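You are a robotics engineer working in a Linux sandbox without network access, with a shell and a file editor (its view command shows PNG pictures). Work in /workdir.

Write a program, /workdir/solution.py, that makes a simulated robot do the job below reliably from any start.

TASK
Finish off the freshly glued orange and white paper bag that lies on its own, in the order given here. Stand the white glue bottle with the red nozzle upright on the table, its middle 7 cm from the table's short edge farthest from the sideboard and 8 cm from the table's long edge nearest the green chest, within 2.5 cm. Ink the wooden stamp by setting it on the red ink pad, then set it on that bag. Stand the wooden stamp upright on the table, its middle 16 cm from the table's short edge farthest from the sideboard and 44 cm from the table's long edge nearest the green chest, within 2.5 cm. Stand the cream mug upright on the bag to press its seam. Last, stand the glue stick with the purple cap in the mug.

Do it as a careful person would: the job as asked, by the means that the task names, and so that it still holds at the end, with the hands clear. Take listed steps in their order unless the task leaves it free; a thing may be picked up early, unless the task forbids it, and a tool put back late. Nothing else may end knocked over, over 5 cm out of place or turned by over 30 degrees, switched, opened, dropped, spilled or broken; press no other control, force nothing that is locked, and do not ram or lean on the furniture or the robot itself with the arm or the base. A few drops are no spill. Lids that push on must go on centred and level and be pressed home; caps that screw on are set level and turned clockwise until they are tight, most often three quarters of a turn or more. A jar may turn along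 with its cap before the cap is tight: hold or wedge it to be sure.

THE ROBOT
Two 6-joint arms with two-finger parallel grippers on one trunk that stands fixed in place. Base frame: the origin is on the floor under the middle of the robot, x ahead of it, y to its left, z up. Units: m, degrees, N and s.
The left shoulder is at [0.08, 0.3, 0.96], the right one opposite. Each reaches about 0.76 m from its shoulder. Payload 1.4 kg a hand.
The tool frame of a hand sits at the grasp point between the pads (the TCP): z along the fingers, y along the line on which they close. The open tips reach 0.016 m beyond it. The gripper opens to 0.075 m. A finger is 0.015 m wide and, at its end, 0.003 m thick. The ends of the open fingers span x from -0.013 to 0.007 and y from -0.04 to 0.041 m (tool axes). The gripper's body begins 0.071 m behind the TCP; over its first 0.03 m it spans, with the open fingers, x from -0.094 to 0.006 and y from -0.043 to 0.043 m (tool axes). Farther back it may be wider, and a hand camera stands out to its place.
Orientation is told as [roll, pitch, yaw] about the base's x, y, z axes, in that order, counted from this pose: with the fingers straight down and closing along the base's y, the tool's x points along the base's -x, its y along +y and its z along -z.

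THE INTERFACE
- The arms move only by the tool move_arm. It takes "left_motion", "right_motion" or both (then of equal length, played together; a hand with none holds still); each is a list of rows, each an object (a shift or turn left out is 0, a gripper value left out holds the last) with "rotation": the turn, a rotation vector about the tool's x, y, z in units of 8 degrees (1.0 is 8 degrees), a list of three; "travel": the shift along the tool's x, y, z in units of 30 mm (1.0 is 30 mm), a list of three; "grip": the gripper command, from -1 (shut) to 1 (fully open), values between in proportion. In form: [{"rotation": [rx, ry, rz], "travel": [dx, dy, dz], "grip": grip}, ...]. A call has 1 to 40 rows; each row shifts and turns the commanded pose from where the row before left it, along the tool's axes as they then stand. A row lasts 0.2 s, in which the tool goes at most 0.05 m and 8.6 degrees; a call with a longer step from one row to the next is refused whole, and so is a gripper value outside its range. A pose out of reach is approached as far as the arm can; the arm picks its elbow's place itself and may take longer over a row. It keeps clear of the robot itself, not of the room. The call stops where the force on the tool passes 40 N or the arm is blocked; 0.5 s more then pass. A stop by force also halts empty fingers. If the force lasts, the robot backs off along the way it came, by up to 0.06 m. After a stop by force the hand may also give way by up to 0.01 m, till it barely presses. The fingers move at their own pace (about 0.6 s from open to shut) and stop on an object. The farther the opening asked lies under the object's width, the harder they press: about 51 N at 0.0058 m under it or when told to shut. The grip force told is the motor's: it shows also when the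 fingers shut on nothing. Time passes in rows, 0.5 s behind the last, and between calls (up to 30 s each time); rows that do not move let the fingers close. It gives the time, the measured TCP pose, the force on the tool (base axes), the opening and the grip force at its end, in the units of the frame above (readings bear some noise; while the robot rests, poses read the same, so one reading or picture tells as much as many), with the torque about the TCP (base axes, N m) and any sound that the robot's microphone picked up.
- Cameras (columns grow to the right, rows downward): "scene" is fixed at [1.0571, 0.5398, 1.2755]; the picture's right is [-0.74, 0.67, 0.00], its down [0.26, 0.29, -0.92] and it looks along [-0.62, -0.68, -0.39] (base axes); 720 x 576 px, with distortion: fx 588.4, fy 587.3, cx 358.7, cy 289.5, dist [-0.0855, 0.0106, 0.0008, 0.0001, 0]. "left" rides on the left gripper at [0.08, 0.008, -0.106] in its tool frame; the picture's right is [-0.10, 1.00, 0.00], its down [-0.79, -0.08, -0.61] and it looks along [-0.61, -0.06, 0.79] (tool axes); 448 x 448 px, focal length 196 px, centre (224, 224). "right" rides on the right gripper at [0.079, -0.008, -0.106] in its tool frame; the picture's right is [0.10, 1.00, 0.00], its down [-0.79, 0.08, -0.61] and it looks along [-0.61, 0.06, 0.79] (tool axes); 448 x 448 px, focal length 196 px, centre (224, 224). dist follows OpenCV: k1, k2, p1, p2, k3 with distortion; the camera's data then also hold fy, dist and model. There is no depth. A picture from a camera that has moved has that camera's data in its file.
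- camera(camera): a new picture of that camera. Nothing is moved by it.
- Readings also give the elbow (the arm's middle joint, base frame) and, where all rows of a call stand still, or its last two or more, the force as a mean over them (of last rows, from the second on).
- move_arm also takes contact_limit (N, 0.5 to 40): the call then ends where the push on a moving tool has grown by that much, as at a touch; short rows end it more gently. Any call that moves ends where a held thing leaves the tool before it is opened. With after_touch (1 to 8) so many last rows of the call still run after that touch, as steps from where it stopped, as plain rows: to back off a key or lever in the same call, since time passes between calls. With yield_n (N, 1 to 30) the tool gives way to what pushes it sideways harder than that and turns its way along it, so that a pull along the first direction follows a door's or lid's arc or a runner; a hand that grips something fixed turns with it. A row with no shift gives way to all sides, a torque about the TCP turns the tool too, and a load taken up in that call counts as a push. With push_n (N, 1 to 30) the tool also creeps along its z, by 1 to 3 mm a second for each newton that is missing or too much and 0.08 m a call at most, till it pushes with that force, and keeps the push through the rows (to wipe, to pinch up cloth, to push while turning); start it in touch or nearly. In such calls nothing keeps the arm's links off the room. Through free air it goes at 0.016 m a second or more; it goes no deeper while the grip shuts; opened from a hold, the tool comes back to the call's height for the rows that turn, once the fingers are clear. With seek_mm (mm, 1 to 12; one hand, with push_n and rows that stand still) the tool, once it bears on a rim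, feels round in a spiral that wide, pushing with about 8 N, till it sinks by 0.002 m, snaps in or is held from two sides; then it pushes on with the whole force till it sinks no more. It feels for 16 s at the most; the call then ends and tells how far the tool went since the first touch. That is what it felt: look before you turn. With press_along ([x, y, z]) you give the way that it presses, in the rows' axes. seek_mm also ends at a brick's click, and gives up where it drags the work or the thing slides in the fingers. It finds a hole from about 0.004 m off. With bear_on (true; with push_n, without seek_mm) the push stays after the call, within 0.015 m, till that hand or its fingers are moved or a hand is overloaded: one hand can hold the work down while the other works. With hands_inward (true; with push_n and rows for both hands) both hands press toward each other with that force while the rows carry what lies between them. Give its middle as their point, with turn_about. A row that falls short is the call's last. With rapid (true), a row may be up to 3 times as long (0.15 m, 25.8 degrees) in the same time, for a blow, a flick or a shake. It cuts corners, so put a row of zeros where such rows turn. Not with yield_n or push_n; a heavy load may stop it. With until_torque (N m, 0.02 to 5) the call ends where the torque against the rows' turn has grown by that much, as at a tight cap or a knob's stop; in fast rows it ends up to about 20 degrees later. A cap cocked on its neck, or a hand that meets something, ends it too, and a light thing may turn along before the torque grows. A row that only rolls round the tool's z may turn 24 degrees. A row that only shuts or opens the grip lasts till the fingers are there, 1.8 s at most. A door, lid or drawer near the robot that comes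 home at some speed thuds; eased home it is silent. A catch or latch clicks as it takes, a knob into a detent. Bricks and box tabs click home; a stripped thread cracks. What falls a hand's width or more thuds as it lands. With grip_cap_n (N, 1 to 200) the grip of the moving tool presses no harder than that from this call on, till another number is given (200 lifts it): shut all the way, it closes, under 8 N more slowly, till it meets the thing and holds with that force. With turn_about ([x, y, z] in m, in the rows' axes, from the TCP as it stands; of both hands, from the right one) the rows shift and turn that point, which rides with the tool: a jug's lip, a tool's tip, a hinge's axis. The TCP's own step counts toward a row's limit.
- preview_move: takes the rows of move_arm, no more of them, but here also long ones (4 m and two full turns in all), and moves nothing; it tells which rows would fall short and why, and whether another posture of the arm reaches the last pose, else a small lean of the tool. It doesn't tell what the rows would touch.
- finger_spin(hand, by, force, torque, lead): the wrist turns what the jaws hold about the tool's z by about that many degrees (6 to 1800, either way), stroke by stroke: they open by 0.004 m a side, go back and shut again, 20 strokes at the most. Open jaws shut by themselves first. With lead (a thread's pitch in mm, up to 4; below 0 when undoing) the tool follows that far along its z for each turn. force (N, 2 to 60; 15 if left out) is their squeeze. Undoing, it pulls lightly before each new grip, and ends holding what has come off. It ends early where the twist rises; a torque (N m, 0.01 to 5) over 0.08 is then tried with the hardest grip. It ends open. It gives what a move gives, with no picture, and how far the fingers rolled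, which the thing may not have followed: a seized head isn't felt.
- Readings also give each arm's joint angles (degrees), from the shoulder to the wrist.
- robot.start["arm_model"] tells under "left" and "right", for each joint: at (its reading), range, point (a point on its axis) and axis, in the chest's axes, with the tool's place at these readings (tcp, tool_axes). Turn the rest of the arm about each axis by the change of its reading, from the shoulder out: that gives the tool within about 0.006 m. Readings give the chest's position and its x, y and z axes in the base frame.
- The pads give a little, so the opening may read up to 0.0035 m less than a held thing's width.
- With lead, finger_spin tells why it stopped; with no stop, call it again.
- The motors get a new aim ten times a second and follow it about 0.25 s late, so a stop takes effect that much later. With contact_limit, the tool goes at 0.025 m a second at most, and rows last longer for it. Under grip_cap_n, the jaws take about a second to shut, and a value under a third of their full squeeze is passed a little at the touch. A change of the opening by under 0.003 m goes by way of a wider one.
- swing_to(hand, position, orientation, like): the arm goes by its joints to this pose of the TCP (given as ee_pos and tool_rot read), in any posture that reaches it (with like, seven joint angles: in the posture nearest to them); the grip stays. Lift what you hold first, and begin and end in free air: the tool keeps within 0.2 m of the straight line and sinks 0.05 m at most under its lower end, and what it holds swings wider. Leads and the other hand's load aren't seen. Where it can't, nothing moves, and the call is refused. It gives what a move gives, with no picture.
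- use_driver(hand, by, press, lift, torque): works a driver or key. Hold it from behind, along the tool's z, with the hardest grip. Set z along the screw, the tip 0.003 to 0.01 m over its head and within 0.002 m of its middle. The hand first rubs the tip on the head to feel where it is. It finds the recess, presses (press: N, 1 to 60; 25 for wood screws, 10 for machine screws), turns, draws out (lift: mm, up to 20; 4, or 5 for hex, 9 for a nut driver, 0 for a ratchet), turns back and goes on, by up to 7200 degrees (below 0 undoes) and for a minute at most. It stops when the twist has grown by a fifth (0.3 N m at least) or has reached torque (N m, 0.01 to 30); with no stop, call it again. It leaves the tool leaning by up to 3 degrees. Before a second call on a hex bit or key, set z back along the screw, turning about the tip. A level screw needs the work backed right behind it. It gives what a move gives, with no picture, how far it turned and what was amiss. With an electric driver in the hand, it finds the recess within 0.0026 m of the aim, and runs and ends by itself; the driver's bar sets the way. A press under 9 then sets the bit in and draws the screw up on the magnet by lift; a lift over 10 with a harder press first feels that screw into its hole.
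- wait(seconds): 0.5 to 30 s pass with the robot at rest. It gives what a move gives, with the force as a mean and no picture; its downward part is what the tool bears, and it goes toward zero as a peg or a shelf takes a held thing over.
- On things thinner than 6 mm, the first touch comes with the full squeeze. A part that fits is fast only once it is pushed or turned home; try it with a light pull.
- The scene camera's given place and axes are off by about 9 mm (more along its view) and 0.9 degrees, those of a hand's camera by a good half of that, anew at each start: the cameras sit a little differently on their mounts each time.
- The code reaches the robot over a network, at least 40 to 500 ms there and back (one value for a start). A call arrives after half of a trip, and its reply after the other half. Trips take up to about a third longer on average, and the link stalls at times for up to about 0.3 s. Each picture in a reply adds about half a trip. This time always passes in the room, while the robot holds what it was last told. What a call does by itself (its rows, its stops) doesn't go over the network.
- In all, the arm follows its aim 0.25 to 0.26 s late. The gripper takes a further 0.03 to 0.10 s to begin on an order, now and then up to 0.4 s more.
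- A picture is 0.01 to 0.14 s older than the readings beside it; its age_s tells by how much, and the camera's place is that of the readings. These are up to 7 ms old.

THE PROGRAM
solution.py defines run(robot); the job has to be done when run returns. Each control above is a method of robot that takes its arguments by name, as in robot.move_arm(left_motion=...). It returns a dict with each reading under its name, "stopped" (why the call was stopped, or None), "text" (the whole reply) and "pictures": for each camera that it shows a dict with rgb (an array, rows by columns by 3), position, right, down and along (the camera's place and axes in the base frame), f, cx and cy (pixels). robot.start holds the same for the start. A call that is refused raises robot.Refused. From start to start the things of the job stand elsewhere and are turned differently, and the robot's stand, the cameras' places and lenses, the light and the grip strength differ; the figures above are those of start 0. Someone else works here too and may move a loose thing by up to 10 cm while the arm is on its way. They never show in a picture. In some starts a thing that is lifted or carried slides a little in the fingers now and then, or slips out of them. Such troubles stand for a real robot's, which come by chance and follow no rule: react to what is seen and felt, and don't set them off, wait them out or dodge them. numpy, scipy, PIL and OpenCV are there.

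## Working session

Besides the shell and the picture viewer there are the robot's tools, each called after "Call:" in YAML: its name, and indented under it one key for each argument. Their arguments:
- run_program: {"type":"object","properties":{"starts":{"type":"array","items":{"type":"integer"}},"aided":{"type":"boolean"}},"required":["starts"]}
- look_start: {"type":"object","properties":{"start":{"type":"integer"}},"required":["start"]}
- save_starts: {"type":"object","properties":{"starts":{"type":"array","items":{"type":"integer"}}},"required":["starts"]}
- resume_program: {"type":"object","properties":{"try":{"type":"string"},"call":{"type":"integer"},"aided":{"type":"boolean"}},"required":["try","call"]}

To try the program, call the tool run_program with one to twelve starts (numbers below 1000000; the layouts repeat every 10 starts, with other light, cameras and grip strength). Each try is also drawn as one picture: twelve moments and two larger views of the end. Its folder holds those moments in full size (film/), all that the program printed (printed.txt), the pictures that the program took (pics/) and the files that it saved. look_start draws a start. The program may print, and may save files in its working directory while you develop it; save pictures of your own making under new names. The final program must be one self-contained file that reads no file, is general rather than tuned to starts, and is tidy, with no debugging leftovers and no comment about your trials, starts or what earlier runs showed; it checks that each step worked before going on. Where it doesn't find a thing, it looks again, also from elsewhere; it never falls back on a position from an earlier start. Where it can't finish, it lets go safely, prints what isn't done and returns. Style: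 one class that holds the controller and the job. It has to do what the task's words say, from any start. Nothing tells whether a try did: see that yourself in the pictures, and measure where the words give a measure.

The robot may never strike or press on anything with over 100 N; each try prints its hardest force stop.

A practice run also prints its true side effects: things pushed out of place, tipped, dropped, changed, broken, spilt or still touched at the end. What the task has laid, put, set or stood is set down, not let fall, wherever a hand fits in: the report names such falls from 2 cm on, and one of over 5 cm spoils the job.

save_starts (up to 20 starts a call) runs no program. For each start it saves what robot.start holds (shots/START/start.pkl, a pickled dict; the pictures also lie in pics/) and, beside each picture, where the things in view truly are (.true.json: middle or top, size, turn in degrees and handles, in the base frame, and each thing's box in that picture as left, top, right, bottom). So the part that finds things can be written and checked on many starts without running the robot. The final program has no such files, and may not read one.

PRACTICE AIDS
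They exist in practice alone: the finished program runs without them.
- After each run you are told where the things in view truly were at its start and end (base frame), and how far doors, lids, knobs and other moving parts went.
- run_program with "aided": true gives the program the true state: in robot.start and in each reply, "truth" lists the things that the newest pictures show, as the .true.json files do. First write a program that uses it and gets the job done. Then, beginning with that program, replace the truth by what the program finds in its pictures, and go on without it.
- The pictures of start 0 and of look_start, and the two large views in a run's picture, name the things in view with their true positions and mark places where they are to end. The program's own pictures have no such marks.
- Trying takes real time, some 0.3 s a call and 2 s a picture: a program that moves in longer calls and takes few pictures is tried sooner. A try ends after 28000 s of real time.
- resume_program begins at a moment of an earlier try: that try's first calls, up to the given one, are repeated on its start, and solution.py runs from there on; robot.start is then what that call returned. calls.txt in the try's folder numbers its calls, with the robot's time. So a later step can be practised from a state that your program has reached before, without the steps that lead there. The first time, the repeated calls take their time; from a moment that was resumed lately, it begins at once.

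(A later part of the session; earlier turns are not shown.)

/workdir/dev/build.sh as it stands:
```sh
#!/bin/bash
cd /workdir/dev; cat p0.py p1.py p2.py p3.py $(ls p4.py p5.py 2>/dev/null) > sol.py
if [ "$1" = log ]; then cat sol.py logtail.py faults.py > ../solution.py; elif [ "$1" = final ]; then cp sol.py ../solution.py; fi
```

```bash
cd /workdir; cat dev/p3.py
```

```text
    # ------------------------------------------------------------------ finding things

    def colour(self, view, name):
        """How much each pixel looks like the named material (0 to 1); "shades" is for finding edges."""
        if not view.colours:
            level = np.log(self.balanced(view) + 6)
            red, yellow = level[..., 0] - level[..., 1], level[..., 1] - level[..., 2]
            view.colours["shades"] = np.stack([level.max(-1), 2 * red, 2 * yellow], -1)
        if name not in view.colours:
            light, red, yellow = np.moveaxis(view.colours["shades"] / (1, 2, 2), -1, 0)

            def band(values, low, high, soft=0.06):
                return np.clip(np.minimum(values - low, high - values) / soft + 0.5, 0, 1)

            def white():
                pale = np.maximum(band(yellow, 0.09, 0.7) * band(light, 3.6, 9, 0.3), band(light, 4.95, 9, 0.25))
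                return band(red, -0.1, 0.17) * band(yellow, -0.08, 0.7) * pale

            view.colours[name] = {
                "white": white,
                "pale": lambda: band(red, -0.07, 0.19) * band(yellow, -0.14, 0.4) * band(light, 3.6, 9, 0.6),
                "cream": lambda: band(red, -0.02, 0.23) * band(yellow, -0.06, 0.44) * band(light, 3.5, 9, 0.3)
                * np.maximum(band(yellow, 0.1, 9), 0.6 * band(light, 5.45, 9, 0.1)),
                "wood": lambda: band(red, 0.18, 0.53) * band(yellow, 0.25, 0.76),
                "purple": lambda: band(red, 0.08, 0.65) * band(yellow, -1, -0.2, 0.1),
                "red": lambda: band(red, 0.65, 9, 0.2) * band(yellow, -0.25, 0.4),
                "ink": lambda: band(red, 0.29, 1.5, 0.1) * band(yellow, -0.04, 0.21),
                "paper": lambda: np.maximum(white(), band(red, 0.05, 0.75) * band(yellow, 0.2, 9)),
                "steel": lambda: band(red, -0.08, 0.3) * band(yellow, -0.08, 0.36) * band(light, 0, 4.7, 0.6),
            }[name]().astype(np.float32)
        return view.colours[name]

    def unhidden(self, view, thing, pose):
        """The view's free pixels, less the thing's labels and where other known things stand in front of it."""
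        eye = view.pose[:3, 3]
        own_eye = self.apply(np.linalg.inv(pose), eye)[0]
        labels = [label for label in thing.labels if (own_eye - label.corners[0]) @ label.facing > 0]
        hidden = self.silhouette(view, labels, pose)
        distance = np.linalg.norm(own_eye - thing.middle)
        for other in self.things.values() if thing.name in self.things else ():
            if other is thing or other.pose is None or other.flat or other.missing:
                continue
            nested = "mug" in (thing.name, other.name) and np.linalg.norm((pose - other.pose)[:2, 3]) < 0.035
            nearer = np.linalg.norm(self.apply(other.pose, other.middle)[0] - eye) < distance
            if thing.flat or nested or nearer:
                cover = cv2.dilate(self.silhouette(view, other.parts, other.pose), np.ones((3, 3)))
                if nested and other.name == "mug" and not thing.flat:
                    cover &= 1 - self.silhouette(view, [Record(corners=other.parts[0].rings[4])], other.pose)
                hidden |= cover
        return view.free * (1 - hidden)

    def colour_groups(self, view, thing, pose):
        """The thing's parts by colour, the nearest first; those without a colour count as nearest of all."""
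        def distance(parts):
            return np.linalg.norm(self.apply(pose, parts[0].corners.mean(0)) - view.pose[:3, 3]) * bool(parts[0].colour)

        colours = dict.fromkeys(part.colour for part in thing.parts)
        return sorted(([part for part in thing.parts if part.colour == colour] for colour in colours), key=distance)

    def part_outline(self, view, part, pose):
        """Evenly spaced points on a part's outline: in space, in the picture, and their outward normals."""
        corners = self.apply(pose, part.corners)
        pixels, depth = self.project(view, corners)
        if depth.min() < 0.01:
            return (), (), ()
        hull = cv2.convexHull(pixels.astype(np.float32), returnPoints=False)[:, 0]
        sides = pixels[np.roll(hull, -1)] - pixels[hull]
        lengths = np.linalg.norm(sides, axis=1) + 1e-9
        marks = np.arange(0.5, lengths.sum(), max(2.5, lengths.sum() / 150))
        side = np.searchsorted(np.cumsum(lengths), marks)
        share = ((np.cumsum(lengths)[side] - marks) / lengths[side])[:, None]
        points = share * corners[hull[side]] + (1 - share) * corners[np.roll(hull, -1)[side]]
        return points, self.project(view, points)[0], sides[side, ::-1] * (1, -1) / lengths[side, None]

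    def outline(self, view, thing, pose, free):
        """What shows of the outline of each of the thing's colours: points, pixels, normals and the colour."""
        covered, found = np.zeros_like(free, np.float32), []
        for parts in self.colour_groups(view, thing, pose):
            covered = np.maximum(covered, self.silhouette(view, parts, pose))
            for part in parts if parts[0].colour else ():
                points, pixels, normals = self.part_outline(view, part, pose)
                if len(points):
                    beside = pixels[:, None] + normals[:, None] * np.array([[2.0], [-2.0]])
                    keep = (self.sample(covered, beside)[:, 0] < 0.5) & (self.sample(free, beside).min(1) > 0.9)
                    if keep.any():
                        found.append((points[keep], pixels[keep], normals[keep], part.colour))
        return found

    def edge_profiles(self, view, pixels, normals, colour, reach):
        """At half-pixel steps along each normal: how much the picture looks like the rim of that material."""
        steps = np.arange(-reach - 4, reach + 4.1, 0.5)
        places = pixels[:, None] + normals[:, None] * steps[:, None]
        inside = self.sample(np.ones_like(view.free), places) > 0.99
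        along = normals[:, None, ::-1] * (1, -1)
        shades = sum(self.sample(self.colour(view, "shades"), places + k * along) for k in (-1, 0, 1)) / 3
        member = cv2.blur(self.sample(self.colour(view, colour), places), (5, 1))
        change = np.linalg.norm(shades[:, 9:-7] - shades[:, 7:-9], axis=-1) * inside[:, 11:-5] * inside[:, 5:-11]
        return steps[8:-8], change / (change + 0.15) * (0.1 + member[:, 3:-13]) * (1 - 0.5 * member[:, 13:-3]), change

    def nearest_edges(self, view, part, distance, pivot):
        """For a part's outline points: how they move with the part, the gap to an edge, its weight and tolerance."""
        points, pixels, normals, colour = part
        span = int(np.clip(distance * view.focal[0] / np.median(self.project(view, points)[1]), 2, 24))
        steps, profiles, contrast = self.edge_profiles(view, pixels, normals, colour, span)
        best = np.clip((profiles * np.exp(-0.5 * (steps / span) ** 2)).argmax(1), 2, len(steps) - 3)
        around = best[:, None] + np.arange(-2, 3)
        sharp = np.take_along_axis(contrast, around, 1) ** 3 + 1e-12
        slope = np.stack([((self.project(view, points + 1e-4 * axis)[0] - pixels) * normals).sum(1)
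                          for axis in np.eye(3)], 1) / 1e-4
        gaps = (steps[around] * sharp).sum(1) / sharp.sum(1)
        return ((slope[:, None] @ self.point_motion(points, pivot))[:, 0], gaps,
                profiles[np.arange(len(best)), best] ** 2, np.full(len(best), 0.6 + 0.2 * span))

    def fit(self, thing, pose, views, spread, reach=0.008, frame=None):
        """Moves the thing's outline onto the edges in the views, and tells how well it then agrees with them.

        spread tells how far it may have to shift along and turn about the axes of frame.
        """
        frame = self.pose(pose[:3, 3]) if frame is None else frame
        start, spread, change = pose, np.array(spread), np.zeros(6)
        frees = [self.unhidden(view, thing, pose) for view in views]
        for distance in np.geomspace(reach, 0.0015, 6):
            pivot = self.apply(frame, change[:3])[0]
            edges = [self.nearest_edges(view, part, distance, pivot)
                     for view, free in zip(views, frees) for part in self.outline(view, thing, pose, free)]
            if not edges:
                return start, None
            rows, gaps, weights, tolerance = map(np.concatenate, zip(*edges))
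            rows, step = rows @ np.kron(np.eye(2), frame[:3, :3]), np.zeros(6)
            for widening in (3, 2, 1, 1, 1):
                trust = weights / (1 + ((gaps - rows @ step) / (widening * tolerance)) ** 2) ** 2 / tolerance ** 2
                step = np.linalg.solve(rows.T @ (rows * trust[:, None]) + np.diag(spread ** -2.0),
                                       rows.T @ (trust * gaps) - change / spread ** 2)
            change += step
            pose = frame @ self.pose(change[:3], change[3:]) @ np.linalg.inv(frame) @ start
        return pose, self.agreement(thing, pose, views)

    def colour_areas(self, view, thing, pose, free):
        """For each of the thing's colours of which a fair share shows: the pixels that should have it."""
        for parts in self.colour_groups(view, thing, pose):
            whole = self.silhouette(view, parts, pose)
            area, free = whole * free, (1 - whole) * free
            if parts[0].colour and area.sum() > max(8, 0.3 * whole.sum() * (parts[0] is not thing.parts[0])):
                yield parts[0].colour, area

    def agreement(self, thing, pose, views):
        """How well the thing at this pose agrees with the views (0 to 1); None if too little of it shows."""
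        rims, matches = [], {part.colour: [(0.7, 2)] for part in thing.parts if part.colour}
        for view in views:
            free = self.unhidden(view, thing, pose)
            edges = [self.edge_profiles(view, pixels, normals, colour, 1)[1].max(1)
                     for _, pixels, normals, colour in self.outline(view, thing, pose, free)]
            if sum(map(len, edges)) >= 12:
                edges = np.concatenate(edges)
                rims.append((np.clip(edges / 0.35, 0, 1).mean(), np.sqrt(len(edges))))
                for colour, area in self.colour_areas(view, thing, pose, free):
                    matches[colour].append(((area * self.colour(view, colour)).sum() / area.sum(), np.sqrt(area.sum())))

        def mean(pairs):
            return np.average([value for value, _ in pairs], weights=[weight for _, weight in pairs])

        return mean(rims) * np.prod([mean(pairs) for pairs in matches.values()]) ** (1 / len(matches)) if rims else None

    def shows(self, view, thing, pose):
        """Whether the view would show enough of the thing at this pose to judge by."""
        sight = view.pose[:3, 3] - pose[:3, 3]
        if thing.flat and sight[2] < 0.28 * np.linalg.norm(sight):
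            return False
        pixels = self.project(view, self.apply(pose, thing.surface[::5]))[0]
        return self.sample(self.unhidden(view, thing, pose), pixels[None]).mean() > 0.3

    def confirmed(self, thing, pose, views):
        """Whether two views each show the thing at this pose; one alone cannot tell near from far."""
        return sum(self.shows(view, thing, pose) and (self.agreement(thing, pose, [view]) or 0) > 0.75 * thing.sure
                   for view in views) >= 2

    def colour_votes(self, views, colour, points):
        """For points (n x m x 3): the share of the views in which each has that colour."""
        votes, seen = 0, 0.3
        for view in views:
            pixels = self.project(view, points.astype(np.float32))[0]
            free = self.sample(view.free, pixels)
            votes, seen = votes + free * self.sample(self.colour(view, colour), pixels), seen + free
        return votes / seen

    def colour_score(self, thing, poses, views):
        """How well the thing's colours agree with the views in each pose, and stop at its sides."""
        score = np.prod([self.colour_votes(views, colour, self.apply(poses, points)).mean(1)
                         for colour, points in thing.probes.items()], 0) ** (1 / len(thing.probes))
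        return score * (1 - (1 if thing.flat else 0.5) * self.surrounded(thing, poses, views))

    def surrounded(self, thing, poses, views):
        """How much of the thing's own colour lies all round it in each pose."""
        return self.colour_votes(views, thing.parts[0].colour, self.apply(poses, thing.surround)).mean(1)

    def ground(self, points):
        """The height of the table, or of the pad or the bag, under these points."""
        heights = np.full(points.shape[:-1], TABLE_TOP)
        for thing in self.things.values():
            if thing.flat and thing.pose is not None:
                local = self.apply(np.linalg.inv(thing.pose), points)
                heights[(np.abs(local[..., :2]) < thing.surface.max(0)[:2]).all(-1)] = thing.pose[2, 3]
        return heights

    def within(self, thing, radius):
        """The cloth's grid cells within radius of the thing's last place, or all if it has not been seen yet."""
        if thing.pose is None:
            return self.on_cloth
        return self.on_cloth & (np.linalg.norm((GRID - self.apply(thing.pose, thing.key))[..., :2], axis=-1) < radius)

    def candidates(self, thing, views, radius):
        """The resting poses, within radius of its last place, in which the thing's colours fit the views best."""
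        places = GRID[::3, ::3].astype(float)
        if not thing.flat:
            places[..., 2] = self.ground(places)
        allowed = self.within(thing, radius)[::3, ::3]
        girth = np.ptp(thing.parts[-1].corners if len(thing.probes) > 1 else thing.surface, axis=0)[:2].min()
        beside = max(0.005, girth / 7) * np.array(list(itertools.product(range(-2, 3), range(-2, 3), [0])))

        def best_tries(rest, spots, turns, count):
            turned = self.pose(turn=turns[:, None] * UP) @ rest
            turned = self.shifted(turned, -self.apply(turned, thing.key)[:, 0] * (1, 1, 0))
            tries = (self.pose(spots.reshape(-1, 1, 3)) @ turned).reshape(-1, 4, 4)
            scores, middles = self.colour_score(thing, tries, views), self.apply(tries, thing.middle)[:, 0]
            for _ in range(count):
                best = scores.argmax()
                yield scores[best], tries[best], spots.reshape(-1, 3)[best // len(turns)], turns[best % len(turns)]
                scores[np.linalg.norm(middles - middles[best], axis=1) < max(0.02, girth / 2)] = 0

        found, turns = [], np.radians(np.arange(0, 180 if thing.flat else 360, 12))
        for rest in thing.rests:
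            votes = self.colour_votes(views, thing.parts[-1].colour, places + self.apply(rest, thing.key)[0, 2] * UP)
            votes = self.blur(votes, girth / (12 * CELL)) - 0.7 * self.blur(votes, girth / (3 * CELL))
            peaks = allowed & (votes == cv2.dilate(votes, np.ones((5, 5)))) & (votes > 0.02)
            if peaks.any():
                spots = places[peaks][np.argsort(-votes[peaks])[:14], None] + beside
                for _, _, spot, turn in best_tries(rest, spots, turns, 4):
                    found += best_tries(rest, spot + 0.4 * beside, turn + np.radians([-8, -4, 0, 4, 8]), 1)
        found.sort(key=lambda entry: -entry[0])
        return [pose for score, pose, _, _ in found[:5] if score > 0.6 * found[0][0]]

    def guesses(self, thing):
        """Where a thing that was seen before may well be: under its last place, and the stick also in the mug."""
        if thing.pose is None or thing.flat:
            return [] if thing.pose is None else [thing.pose]
        points = self.apply(thing.pose, thing.surface)
        poses = [self.shifted(thing.pose, (self.ground(points) - points[:, 2]).max() * UP)]
        mug = self.things["mug"].pose
        if thing.name == "glue stick" and np.linalg.norm((mug - thing.pose)[:2, 3]) < 0.15:
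            floor = mug @ self.pose(MUG_FLOOR * UP)
            leaning = self.pose((-0.024, 0, 0.006), (0, 0.5, 0))
            poses += [floor, *(floor @ self.pose(turn=np.radians(np.arange(0, 360, 45))[:, None] * UP) @ leaning)]
        return poses

    def fit_resting(self, thing, pose, views, turn=0.3):
        """Fits a thing that rests on the table or on something flat; one that lies may also lie askew."""
        standing = [0.01, 0.01, 0.0007, 0.003, 0.003, 0.001 if thing.round else turn]
        return self.fit(thing, pose, views, standing if pose[2, 2] > 0.99 else [0.01, 0.01, 0.002, 0.03, 0.03, turn])

    def may_rest(self, thing, pose):
        return -0.004 < self.apply(pose, thing.surface)[:, 2].min() - TABLE_TOP < CLUTTER_HEIGHT

    def pierces_mug(self, thing, pose):
        """Whether the thing at this pose would pass through the mug's wall."""
        mug = self.things["mug"]
        if thing is mug or thing.flat or mug.missing:
            return False
        core = self.apply(np.linalg.inv(mug.pose) @ pose, np.linspace(0.015 * UP, thing.key, 20))
        return self.distance(mug.tree, core).min() < 0.005

    def find_handle(self, mug, pose, views):
        """The mug turned so that its handle lies on the most edges."""
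        handle = Record(parts=[Record(colour=None, corners=mug.parts[0].corners)] + mug.parts[1:])
        frees = [self.unhidden(view, mug, pose) for view in views]

        def evidence(turned):
            return sum((np.clip(self.edge_profiles(view, pixels, normals, colour, 2)[1].max(1), 0, 0.5) - 0.22).sum()
                       for view, free in zip(views, frees)
                       for _, pixels, normals, colour in self.outline(view, handle, turned, free))

        return max(pose @ self.pose(turn=np.radians(np.arange(0, 360, 9))[:, None] * UP), key=evidence)

    def settle(self, thing, starts, views):
        """The poses in which the thing could rest that fits from these starts lead to, with their agreement."""
        fits = [self.fit_resting(thing, pose, views) for pose in starts]
        if thing.flat:
            fits = [fit for fit in fits if self.surrounded(thing, fit[0][None], views) < 0.4]
        elif thing.pose is not None and len(views) > 1:  # it may have come to rest on top of other things
            loose = [self.fit(thing, pose, views, [0.01] * 3 + [0.15] * 3, 0.012) for pose in starts]
            fits += [(pose, 0.9 * quality) for pose, quality in loose if quality and self.may_rest(thing, pose)]
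        return [fit for fit in fits if fit[1] and not self.pierces_mug(thing, fit[0])]

    def search(self, thing, views, radius):
        """The confirmed pose that agrees best with the views, and how well; else the best hint, and 0."""
        fits = self.settle(thing, self.candidates(thing, views, radius) + self.guesses(thing), views)
        for view in views:  # what is hidden in most views may be plain in one
            if all(quality < thing.sure + 0.05 for _, quality in fits):
                fits += self.settle(thing, self.candidates(thing, [view], radius)[:3], views)
        fits.sort(key=lambda fit: -fit[1])
        for pose, quality in fits:
            if self.confirmed(thing, pose, views):
                if thing.name == "mug":
                    pose = self.fit(thing, self.find_handle(thing, pose, views), views,
                                    [0.003, 0.003, 0.001, 0.01, 0.01, 0.2], 0.004)[0]
                return pose, quality
        return fits[0][0] if fits else None, 0

    # ------------------------------------------------------------------ the table

    def map_cloth(self, views):
        """Notes where bare cloth was seen, and the region that it spans."""
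        self.cloth = np.max([self.plan_view(view).cloth for view in views], 0) > 0
        solid = cv2.morphologyEx(np.uint8(self.cloth), cv2.MORPH_OPEN, np.ones((9, 9)))
        if not solid.any():
            raise RuntimeError("I do not see the table")
        bounds = cv2.fillConvexPoly(solid, cv2.convexHull(cv2.findNonZero(solid)), 1)
        self.on_cloth = cv2.dilate(bounds, np.ones((21, 21))) > 0

    def find_table(self, views, work):
        """The table's corner by the work: x along the short edge, y along the long edge by the chest.

        The cloth hangs down, so an edge is only taken from cameras that look at it from above the table.
        None if the views do not show both edges.
        """
        plans = [self.plan_view(view) for view in views]
        cells = [(GRID[plan.whole][::3, :2], GRID[plan.seen & ~plan.whole][::3, :2]) for plan in plans]

        def edge(direction):
            inward = np.array([np.cos(direction), np.sin(direction)])
            bins = work[:2] @ inward + np.arange(-0.5, 0, 0.001)
            cloth, bare = np.zeros((2, len(bins) - 1))
            for view, (inside, outside) in zip(views, cells):
                visible = bins[1:] < view.pose[:2, 3] @ inward - 0.005
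                for total, points in ((cloth, inside), (bare, outside)):
                    close = np.linalg.norm(points - work[:2], axis=1) < 0.5
                    total += visible * np.histogram(points[close] @ inward, bins)[0]
            window = np.ones(8)
            within = np.convolve(cloth, window)[7:]
            beyond = np.convolve(cloth, window)[:-7]
            score = np.minimum(within - 2 * beyond, np.convolve(bare, window)[:-7]) - 0.3 * (np.cumsum(cloth) - beyond)
            return score.max(), bins[score.argmax()], inward

        def corner(direction):
            return np.sqrt(max(edge(direction)[0], 0) * max(edge(direction + np.pi / 2)[0], 0))

        direction = max(np.radians(np.arange(-135, 135, 3)), key=corner)
        for step in (0.5, 0.1):
            direction = max(direction + np.radians(np.arange(-5, 6) * step), key=corner)
        edges = edge(direction), edge(direction + np.pi / 2)
        if min(score for score, _, _ in edges) < 40:
            return None
        place = sum((offset - EDGE_ROUNDING) * inward for _, offset, inward in edges)
        return self.pose(np.r_[place, TABLE_TOP], direction * UP)

    def map_clutter(self):
        """Takes whatever covers the cloth, apart from the job's things, to be a low obstacle."""
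        covered = self.on_cloth & (self.apply(np.linalg.inv(self.table), GRID)[..., :2] > 0.02).all(-1) & ~self.cloth
        for thing in self.things.values():
            cells = (self.apply(thing.pose, thing.surface) - GRID[0, 0])[:, 1::-1] / CELL
            footprint = cv2.fillConvexPoly(np.zeros(covered.shape, np.uint8), cv2.convexHull(np.int32(cells)), 1)
            beneath = cv2.dilate(footprint, np.ones((11, 11))) > 0
            covered &= ~beneath
            if not thing.flat:
                self.cloth |= footprint > 0
        covered = cv2.morphologyEx(np.uint8(covered), cv2.MORPH_OPEN, np.ones((9, 9)))
        inner = cv2.erode(covered, np.ones((7, 7)))[::3, ::3] > 0
        self.clutter = np.concatenate([GRID[::3, ::3][inner] + height * UP for height in (0.008, CLUTTER_HEIGHT)])
```

```bash
cd /workdir; cat dev/p5.py
```

```text
    # ------------------------------------------------------------------ moving

    def send(self, arm, rows, **options):
        """Plays the rows; False if they were stopped or the load is gone."""
        loaded = arm.load
        for first in range(0, len(rows), 40):
            self.reading.update(self.robot.move_arm(**{arm.hand + "_motion": rows[first:first + 40]}, **options))
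            stopped = self.reading["stopped"]
            if stopped:
                arm.command = self.read_pose(arm.hand)
            if loaded:
                self.feel_load(arm, afresh=stopped)
            if stopped or arm.load is not loaded:
                return False
        return True

    def feel_load(self, arm, afresh=False):
        """Keeps the load's pose with the hand, and notes it as missing once the fingers have shut on nothing."""
        if afresh:
            self.reading.update(self.robot.wait(seconds=0.5))
        thing = arm.load
        thing.pose = self.tool(arm) @ np.linalg.inv(arm.grasp)
        if self.opening(arm) < max(0.0012, arm.hold.width - 0.02):
            self.lose_load(arm)

    @staticmethod
    def lose_load(arm):
        arm.load.held, arm.load.missing, arm.load = False, True, None

    @staticmethod
    def row(arm, command):
        step, arm.command = np.linalg.inv(arm.command) @ command, command
        return {"travel": (step[:3, 3] / 0.03).tolist(),
                "rotation": (Rotation.from_matrix(step[:3, :3]).as_rotvec(degrees=True) / 8).tolist()}

    def steer(self, arm, commands, pace):
        """Leads the arm's aim through these poses, by up to pace a row."""
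        rows, last = [], None
        legs = [self.line(start, end, pace / 3, 0.04) for start, end in zip([arm.command, *commands], commands)]
        for command in np.concatenate(legs):
            change = self.difference(command, arm.command)
            if np.linalg.norm(change[:3]) > pace or np.linalg.norm(change[3:]) > 0.13:
                rows.append(self.row(arm, last))
            last = command
        return self.send(arm, rows + [self.row(arm, last)])

    def joint_state(self, arm):
        """The joints' angles as read, how far their aim leads them, and how far friction holds them back."""
        read = self.read_pose(arm.hand)
        angles, aims = self.solve(arm, np.array([read, arm.command]))[0]
        return angles, aims - angles, self.friction(arm, read)

    @staticmethod
    def friction(arm, pose):
        return FRICTION + STRETCH_FRICTION * np.linalg.norm(pose[:2, 3] - arm.base[:2])

    def follow(self, arm, path, pace, boost=1):
        """Moves the true tool along the path, with each joint's aim ahead by what friction and the load take."""
        angles, lead, friction = self.joint_state(arm)
        droop = lead - np.clip(lead, -friction, friction) if arm.load else 0
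        aims = []
        for pose in path:
            step = self.solve(arm, self.as_read(arm, pose))[0] - angles
            short = boost * np.sign(step) * self.friction(arm, pose) + droop - lead
            lead = lead + short * (1 - np.exp(-np.abs(step) / np.where(short * step > 0, 0.004, 0.15)))
            angles = angles + step
            aims.append(np.clip(angles + lead, arm.limits[:, 0] + 0.005, arm.limits[:, 1] - 0.005))
        return self.steer(arm, self.chain(arm, np.array(aims))[2], pace)

    def move_to(self, arm, pose, tolerance, pace=0.015):
        """Moves the tool straight to pose and corrects what the soft joints leave; False if it is held up."""
        before, boost = np.zeros(3), 1
        for _ in range(6):
            shift, turn = np.split(self.difference(pose, self.tool(arm)), 2)
            distance = np.linalg.norm(shift)
            if distance < tolerance and np.linalg.norm(turn) < 12 * tolerance:
                break
            remaining, before = shift @ before / (before @ before + 1e-9), shift
            if remaining < -0.3:
                boost *= 0.4
            lead = ((arm.command - self.read_pose(arm.hand))[:3, 3] @ shift - 0.02 * max(shift[2], 0)) / distance
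            strained = lead > 0.003 + 0.036 * np.linalg.norm(pose[:2, 3] - arm.base[:2])
            if strained and remaining > 0.85 and distance > 0.008:
                return False
            if not self.follow(arm, self.line(self.tool(arm), pose), pace, boost):
                return False
        return True

    def withdraw(self, arm, shift):
        """Moves the tool straight by shift, or as much of it as the arm reaches."""
        path = self.line(self.tool(arm), self.shifted(self.tool(arm), shift))
        reachable = np.cumprod(self.solve(arm, path)[1] > 0.01) > 0
        if reachable.any():
            self.move_to(arm, path[reachable][-1], 0.009, 0.02)

    def set_jaws(self, arm, opening, **options):
        self.send(arm, [{"grip": float(np.clip(2 * opening / FULL_OPENING - 1, -1, 1))}, {}], **options)

    def travel(self, arm, pose):
        """Takes the empty hand to pose by a free path, rising first if there is none."""
        for _ in range(2):
            path = self.route(arm, self.tool(arm), pose, self.opening(arm))
            if path is not None and self.follow(arm, path, 0.04):
                shift, turn = np.split(self.difference(arm.command, self.read_pose(arm.hand)), 2)
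                if np.linalg.norm(shift) > 0.022 or np.linalg.norm(turn) > 0.06:
                    arm.command = self.read_pose(arm.hand)  # a row that falls short shifts the robot's aim untold
                return True
            self.withdraw(arm, 0.05 * UP - 0.02 * self.tool(arm)[:3, 2])
        return False

    def park(self, *arms):
        for arm in arms:
            side = np.sign(arm.base[1])
            pose = self.pose((0.26, 0.5 * side, 1.02), (0, 0, 0.7 * side)) @ self.pose(turn=(0, np.pi - 0.3, 0))
            if np.linalg.norm(self.tool(arm)[:3, 3] - pose[:3, 3]) > 0.04:
                self.travel(arm, pose)

    def other(self, arm):
        return self.arms[HANDS[1 - HANDS.index(arm.hand)]]

    # ------------------------------------------------------------------ looking

    def look_at(self, target, eye, arms):
        """A list with a picture of target from near eye, by the hand that gets there best; empty if none does."""
        options = [(*self.viewpoint(arm, np.array(target), np.array(eye)), arm) for arm in arms]
        pose, cost, arm = min(options, key=lambda option: option[1])
        if np.isinf(cost):
            return []
        self.park(self.other(arm))
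        return [self.take_view(arm.hand)] if self.travel(arm, pose) else []

    def look_around(self, point, arms=None):
        """Like look_at, for a point on the table and from some new side."""
        target = np.r_[point[:2], TABLE_TOP + 0.02]
        offset = self.random.normal(size=3) * (0.04, 0.07, 0) + (-0.06 - 0.5 * max(point[0] - 0.5, 0), 0, 0.29)
        return self.look_at(target, target + offset, arms or self.arms.values())

    def observe(self, arm):
        return [self.take_view(arm.hand), self.take_view("scene")]

    def recognise(self, thing, views, effort=0):
        """Searches the views for a missing thing, the wider the more effort; returns the likeliest pose."""
        pose, quality = self.search(thing, views, 0.17 + 0.01 * effort ** 2)
        moved = np.linalg.norm((pose - thing.pose)[:3, 3]) if quality and thing.pose is not None else 0.2
        if quality > thing.sure * (STILL_THERE if moved < 0.008 else 1 - 0.025 * effort * (moved < 0.17)):
            thing.pose, thing.missing = pose, False
        return pose

    def find(self, thing, views=()):
        """Finds the thing in the views, or else by looking again: at the best hint and elsewhere by turns."""
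        hint, looks, points = self.recognise(thing, views) if views else thing.pose, [], []
        for effort in range(9):
            if not thing.missing:
                break
            if hint is None or effort % 3 == 2:
                reachable = np.linalg.norm(GRID[..., :2], axis=-1) < 0.75
                spots = self.random.choice(GRID[self.within(thing, 0.1 + 0.03 * effort) & reachable], 6)
                points.append(max(spots, key=lambda spot: min((np.linalg.norm(spot - p) for p in points), default=0)))
            else:
                points.append(self.apply(hint, thing.middle)[0])
            looks = looks[-1:] + self.look_around(points[-1])
            hint = self.recognise(thing, looks + [self.take_view("scene")], effort)

    def missing(self):
        return [thing for thing in self.things.values() if thing.missing]

    def find_missing(self):
        for thing in self.missing():
            self.find(thing)

    def find_with_load(self, arm):
        """Looks for what is missing from a little higher up, without tilting the load."""
        views = []
        for rise in (0, 0.04, 0.04):
            if arm.load and self.missing():
                self.withdraw(arm, rise * UP)
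                views = views[::2] + self.observe(arm)
                for thing in self.missing():
                    self.recognise(thing, views)

    def survey(self):
        """Looks over all that the arms reach, calibrates on the pictures and finds the things and the table."""
        self.scenes = [self.make_view("scene", self.robot.start["pictures"]["scene"])]
        views = [self.make_view(hand, self.robot.start["pictures"][hand]) for hand in HANDS]
        for _ in range(3):
            for arm in self.uncalibrated():
                side = np.array([1, np.sign(arm.base[1]), 1])
                for target, eye in SURVEY:
                    views += self.look_at(side * (*target, TABLE_TOP), side * eye, [arm])
            self.park(*self.arms.values())
            scene = self.take_view("scene")
            self.calibrate(views)
            if not self.uncalibrated():
                break
        else:
            raise RuntimeError("I cannot match the cameras' pictures")
        views.append(scene)
        self.map_cloth(views)
        for thing in self.things.values():
            self.find(thing, views)
            if thing.missing:
                raise RuntimeError(f"I cannot find the {thing.name}")
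        bag = self.things["bag"].pose[:3, 3]
        for _ in range(5):
            self.table = self.find_table(views, bag)
            if self.table is not None:
                return self.map_clutter()
            views += self.look_around(bag + self.random.normal(size=3) * 0.12)
        raise RuntimeError("I cannot find the table's edges")

    def uncalibrated(self):
        return [arm for arm in self.arms.values() if sum(view.arm is arm for view in self.matched) < 2]

    def track(self, thing, views):
        """Notes whether a resting thing is missing from its place, which a close hand picture also corrects.

        False if the views do not show that place.
        """
        views = [view for view in views if self.shows(view, thing, thing.pose)]
        pose, quality = self.fit_resting(thing, thing.pose, views, turn=0.025)
        if quality is None:
            return False
        for shift in NEAR_MISSES if 0.75 * thing.sure < quality < 0.85 else ():
            rival, agreement = self.fit_resting(thing, self.shifted(thing.pose, shift), views, turn=0.025)
            if (agreement or 0) > 1.1 * quality:
                pose, quality = rival, agreement
        thing.missing = quality < STILL_THERE * thing.sure or np.linalg.norm((pose - thing.pose)[:3, 3]) > 0.016
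        if not thing.missing and any(view.arm and np.linalg.norm((view.pose - pose)[:3, 3]) < 0.35 for view in views):
            thing.pose = pose
        return True

    def review(self, views):
        """Tracks all resting things; False if one of them has just gone missing."""
        resting = [thing for thing in self.things.values() if not (thing.held or thing.missing)]
        for thing in resting:
            self.track(thing, views)
        return not any(thing.missing for thing in resting)

    def inspect(self):
        """Takes the hands out of the way and makes sure of where everything is."""
        self.park(*self.arms.values())
        views = [self.take_view("scene")]
        for thing in self.things.values():
            if not self.track(thing, views) and not thing.flat:
                thing.missing = True
        self.find_missing()

    def check_load(self, arm, views):
        """Measures how the thing sits between the fingers; the more it seems to have swung, the better it must fit."""
        thing, tool, seat = arm.load, views[0].origin, np.linalg.inv(arm.grasp)
        best, quality = self.fit(thing, tool @ seat, views, FIRM_SPREAD, frame=tool)
        quality = quality or 0
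        for count, (swing, slide) in enumerate(LOAD_GUESSES):
            if quality < (0.87 if count < 4 else 0.67):
                start = self.shifted(tool, -slide * UP) @ self.pose(turn=(0, swing, 0)) @ seat
                pose = self.fit(thing, start, views, LOAD_SPREAD, 0.012, tool)[0]
                pose, agreement = self.fit(thing, pose, views, LOAD_SPREAD, 0.006, tool)
                doubt = 1.02 + min(0.6 * np.linalg.norm(self.difference(pose, tool @ seat)[3:]), 0.16)
                if (agreement or 0) / doubt > quality:
                    best, quality = pose, agreement / doubt
        if quality > 0.65 * thing.sure:
            arm.grasp = np.linalg.inv(best) @ tool
        self.feel_load(arm, afresh=quality < thing.sure)

    # ------------------------------------------------------------------ picking and placing

    def still_fits(self, pick, planned):
        """Whether the thing is still about where the pick was planned for, and the way to it is still free."""
        thing, arm = pick.thing, pick.arm
        target = thing.pose @ pick.grasp
        change, path = self.difference(target, planned), self.line(self.tool(arm), target)
        gaps = self.clearance(arm, path, pick.hold.opening, self.obstacles(thing.name), thing, thing.pose)
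        return (not thing.missing and np.linalg.norm(change[:3]) < 0.012 and np.linalg.norm(change[3:]) < 0.2
                and np.isfinite(self.risk(arm, path, gaps + 0.003, 0.005)).all())

    def approach(self, pick):
        """Brings the open fingers round the thing, looking on the way; False if that fails."""
        thing, arm = pick.thing, pick.arm
        planned = thing.pose @ pick.grasp
        self.park(self.other(arm))
        self.set_jaws(arm, pick.hold.opening)
        if not self.travel(arm, self.shifted(planned, pick.shift)):
            return False
        undisturbed = self.review(self.observe(arm))
        for share, tolerance in ((0.4, 0.005), (0, 0.003)):
            target = self.shifted(thing.pose @ pick.grasp, share * pick.shift)
            if not (undisturbed and self.still_fits(pick, planned) and self.move_to(arm, target, tolerance)):
                break
            self.track(thing, [self.take_view(arm.hand)] if share else self.observe(arm))
        else:
            if self.still_fits(pick, planned) and self.move_to(arm, thing.pose @ pick.grasp, 0.003):
                return True
        gone = (planned[:3, 3] + pick.shift - self.tool(arm)[:3, 3]) @ pick.shift / STANDOFF ** 2
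        self.withdraw(arm, max(gone, 0) * pick.shift)
        return False

    def pick_up(self, pick):
        """Picks the thing up as planned; False if it has moved or did not come along."""
        thing, arm, hold = pick.thing, pick.arm, pick.hold
        if not self.approach(pick):
            return False
        self.set_jaws(arm, 0, grip_cap_n=hold.force)
        grasp = np.linalg.inv(thing.pose) @ self.tool(arm)
        centring = (np.linalg.inv(grasp) @ pick.grasp)[:3, 3] * (0, 1, 0)  # the jaws push the thing to their middle
        arm.load, arm.hold, arm.grasp, thing.held = thing, hold, grasp @ self.pose(centring), True
        if self.opening(arm) > hold.width + hold.play:
            self.lose_load(arm)
        else:
            self.feel_load(arm)
        if not arm.load:
            self.set_jaws(arm, hold.opening)
            self.withdraw(arm, pick.shift)
            return False
        self.withdraw(arm, LIFT * UP)
        if arm.load:
            self.check_load(arm, self.observe(arm))
        if not arm.load:
            self.clear_hand(arm)
        return arm.load is not None

    def clear_hand(self, arm):
        """Takes the hand up and away from a thing that has slipped out of it."""
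        self.withdraw(arm, 0.06 * UP - 0.04 * self.tool(arm)[:3, 2])
        self.set_jaws(arm, FULL_OPENING)

    def line_up(self, arm, aim, placing, height):
        """Holds the load at height over its place and looks; False if the placing no longer fits."""
        grasp, point = arm.grasp, aim().point
        if not self.move_to(arm, self.shifted(placing.pose @ grasp, height * UP), 0.005):
            return False
        views = self.observe(arm)
        self.check_load(arm, views)
        undisturbed, goal = self.review(views), aim()
        placing.pose = self.shifted(placing.pose, goal.point - point)
        return (arm.load and undisturbed and len(goal.poses) and np.linalg.norm(goal.point - point) < 0.012
                and np.linalg.norm(self.difference(arm.grasp, grasp)[3:]) < 0.15)

    def carry(self, arm, aim):
        """Brings the load to just over the goal that aim() gives; the placing, or None if it cannot."""
        thing = arm.load
        for _ in range(5):
            goal, start = aim(), self.tool(arm)
            paths = ((placing, self.carry_route(thing, arm, arm.grasp, start, placing.pose, goal))
                     for placing in self.placings(thing, arm, arm.hold, arm.grasp, thing.pose, goal)[:8])
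            placing, path = next((pair for pair in paths if pair[1] is not None), (None, None))
            if path is None:
                return None
            if self.follow(arm, path, 0.025) and all(self.line_up(arm, aim, placing, height) for height in goal.looks):
                return placing
            if arm.load:
                self.withdraw(arm, max(goal.hover + placing.pose[2, 3] - thing.pose[2, 3], 0) * UP)
            self.find_with_load(arm)
            if not arm.load:
                break
        return None

    def set_down(self, arm, placing):
        """Lowers the load until it bears on its place, lets go and takes the hand away; False if it is lost."""
        thing = arm.load
        self.move_to(arm, self.shifted(placing.pose @ arm.grasp, 0.005 * UP), 0.003, 0.01)
        fingers = self.tool(arm)[:3, 2]
        down = fingers[2] * fingers * (1, 1, 0) - UP  # slanted, since the soft wrist would skid the load forward
        for push, aimed in enumerate(thing.pose[2, 3] - 0.006 * np.arange(6)):
            height = thing.pose[2, 3]
            if not arm.load or height - aimed > 0.005 + 1.5 * max(height - placing.pose[2, 3], 0):
                break
            self.follow(arm, [self.shifted(self.tool(arm), 0.006 * down)], 0.005, 0.5 ** push)
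        if not arm.load:
            return False
        thing.held, arm.load = False, None
        thing.pose = self.shifted(placing.pose, (thing.pose - placing.pose)[:3, 3] * (1, 1, 0))
        self.set_jaws(arm, arm.hold.width + placing.release)
        self.withdraw(arm, placing.shift)
        return True

    def put_aside(self, arm):
        """Sets a load that cannot go to its goal on free cloth, or else straight down; False if it is lost."""
        thing = arm.load
        for rest, spot in itertools.product(range(len(thing.rests)), self.free_spots(thing)):
            placing = self.carry(arm, partial(self.make_goal, thing, spot, rest=rest))
            if placing or not arm.load:
                return bool(placing) and self.set_down(arm, placing)
        return self.put_straight_down(arm)

    def put_straight_down(self, arm):
        thing = arm.load
        below = self.shifted(thing.pose, (TABLE_TOP - self.apply(thing.pose, thing.surface)[:, 2].min()) * UP)
        return self.set_down(arm, Record(pose=below, shift=STANDOFF * UP, release=0.03))

    def deliver(self, arm, aim):
        """Empties the hand and looks at the result; True if the load was set on the goal that aim() gives."""
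        placing = self.carry(arm, aim)
        delivered = bool(placing) and self.set_down(arm, placing)
        if not delivered and not (arm.load and self.put_aside(arm)):
            self.clear_hand(arm)
        self.review(self.observe(arm))
        return delivered

    # ------------------------------------------------------------------ the job

    def on_the_table(self, thing, place):
        return self.make_goal(thing, self.apply(self.table, np.array([*place, 0]))[0])

    def on_the_pad(self, stamp):
        pad = self.things["ink pad"].pose
        askew = np.radians(np.arange(-50, 51, 10))
        turns = np.arctan2(pad[1, 0], pad[0, 0]) + np.r_[askew, askew + np.pi]
        return self.make_goal(stamp, pad[:3, 3], turns, 2.5 * np.r_[askew, askew] ** 2, "ink pad")

    def on_the_bag(self, thing):
        return self.make_goal(thing, self.things["bag"].pose[:3, 3], support="bag")

    def in_the_mug(self, stick):
        floor = self.things["mug"].pose[:3, 3] + MUG_FLOOR * UP
        return self.make_goal(stick, floor, support="mug", looks=(0.112, 0.102), release=0.014)

    def list_steps(self):
        """The job's steps in their order.

        A thing has to be set within tolerance of its goal and lean of upright, and to stay within limit.
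        """
        def step(text, name, tolerance, limit, aim, *details, lean=0.26):
            thing = self.things[name]
            return Record(text=text, thing=thing, tolerance=tolerance, limit=limit, lean=lean,
                          aim=partial(aim, thing, *details), done=False, tries=0)

        return [
            step("stand the glue bottle at its place", "glue bottle", 0.011, 0.017, self.on_the_table, BOTTLE_PLACE),
            step("ink the stamp", "stamp", 0.013, 0.019, self.on_the_pad),
            step("stamp the bag", "stamp", 0.027, 0.027, self.on_the_bag),
            step("stand the stamp at its place", "stamp", 0.011, 0.017, self.on_the_table, STAMP_PLACE),
            step("stand the mug on the bag", "mug", 0.012, 0.025, self.on_the_bag),
            step("stand the glue stick in the mug", "glue stick", 0.03, 0.034, self.in_the_mug, lean=0.6)]

    def holds(self, step, distance):
        """Whether the step's thing stands within distance of its goal."""
        pose = step.thing.pose
        offset = (self.apply(pose, step.thing.key)[0] - step.aim().point)[:2]
        return pose[2, 2] > np.cos(step.lean) and np.linalg.norm(offset) < distance

    def attempt(self, step):
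        """One pick and place toward the step; True if it is then seen to have set the thing on its goal."""
        needed = [self.things[name] for name in (step.thing.name, step.aim().support) if name]
        for thing in needed:
            if thing.missing:
                raise RuntimeError(f"I cannot find the {thing.name}")
        if step.aim().support == "mug" and self.holds(step, step.tolerance):
            return True
        pick, delivered = self.plan_next(step.thing, step.aim), False
        if not pick:
            for thing in needed:
                thing.missing = True  # a fresh look may show a way
        elif not self.pick_up(pick):
            self.failed_grasps.append(pick.tool)
        else:
            delivered = self.deliver(pick.arm, pick.aside or step.aim) and not pick.aside
        self.find_missing()
        return delivered and not step.thing.missing and self.holds(step, step.tolerance)

    def revise(self, steps):
        """Takes up again each step whose result is still needed but no longer holds."""
        bottle, inking, stamping, stamp, mug, stick = steps
        for step in (bottle, stamp, mug, stick) + (inking,) * (not stamping.done):
            if step.done and not self.holds(step, step.limit):
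                step.thing.missing = True  # a second look comes before anything is undone
                self.find(step.thing)
                step.done = self.holds(step, step.limit)
        stick.done = stick.done and mug.done
        for step in (bottle, stamp, mug, stick):
            step.thing.placed = step.done

    def work(self, steps):
        """Attempts the first open step until a last look finds them all done."""
        while step := next((step for step in steps if not step.done), None):
            step.tries += 1
            if step.tries > MOST_TRIES:
                raise RuntimeError(f"I cannot get the {step.thing.name} to its place")
            step.done = self.attempt(step)
            if all(step.done for step in steps):
                self.inspect()
            self.revise(steps)

    def leave(self):
        """Sets down whatever is still held and takes both hands out of the way."""
        for arm in self.arms.values():
            if arm.load:
                self.put_straight_down(arm)
        self.park(*self.arms.values())

    def run(self):
        steps = self.list_steps()
        try:
            self.survey()
            self.work(steps)
            for thing in self.missing():
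                print(f"Not checked at the end: the {thing.name}, which I no longer see.")
        except (RuntimeError, ValueError, cv2.error, self.robot.Refused) as trouble:
            print(f"Giving up: {trouble}.")
            print(f"Not done: {'; '.join(step.text for step in steps if not step.done) or 'the last check'}.")
            for arm in self.arms.values():
                arm.command = self.read_pose(arm.hand)
        self.leave()


def run(robot):
    BagFinisher(robot).run()
```

```bash
cd /workdir; dev/build.sh log; python -c "import ast,sys; ast.parse(open('solution.py').read()); print('ok')"; wc -l solution.py
```

```text
ok
1921 solution.py
```

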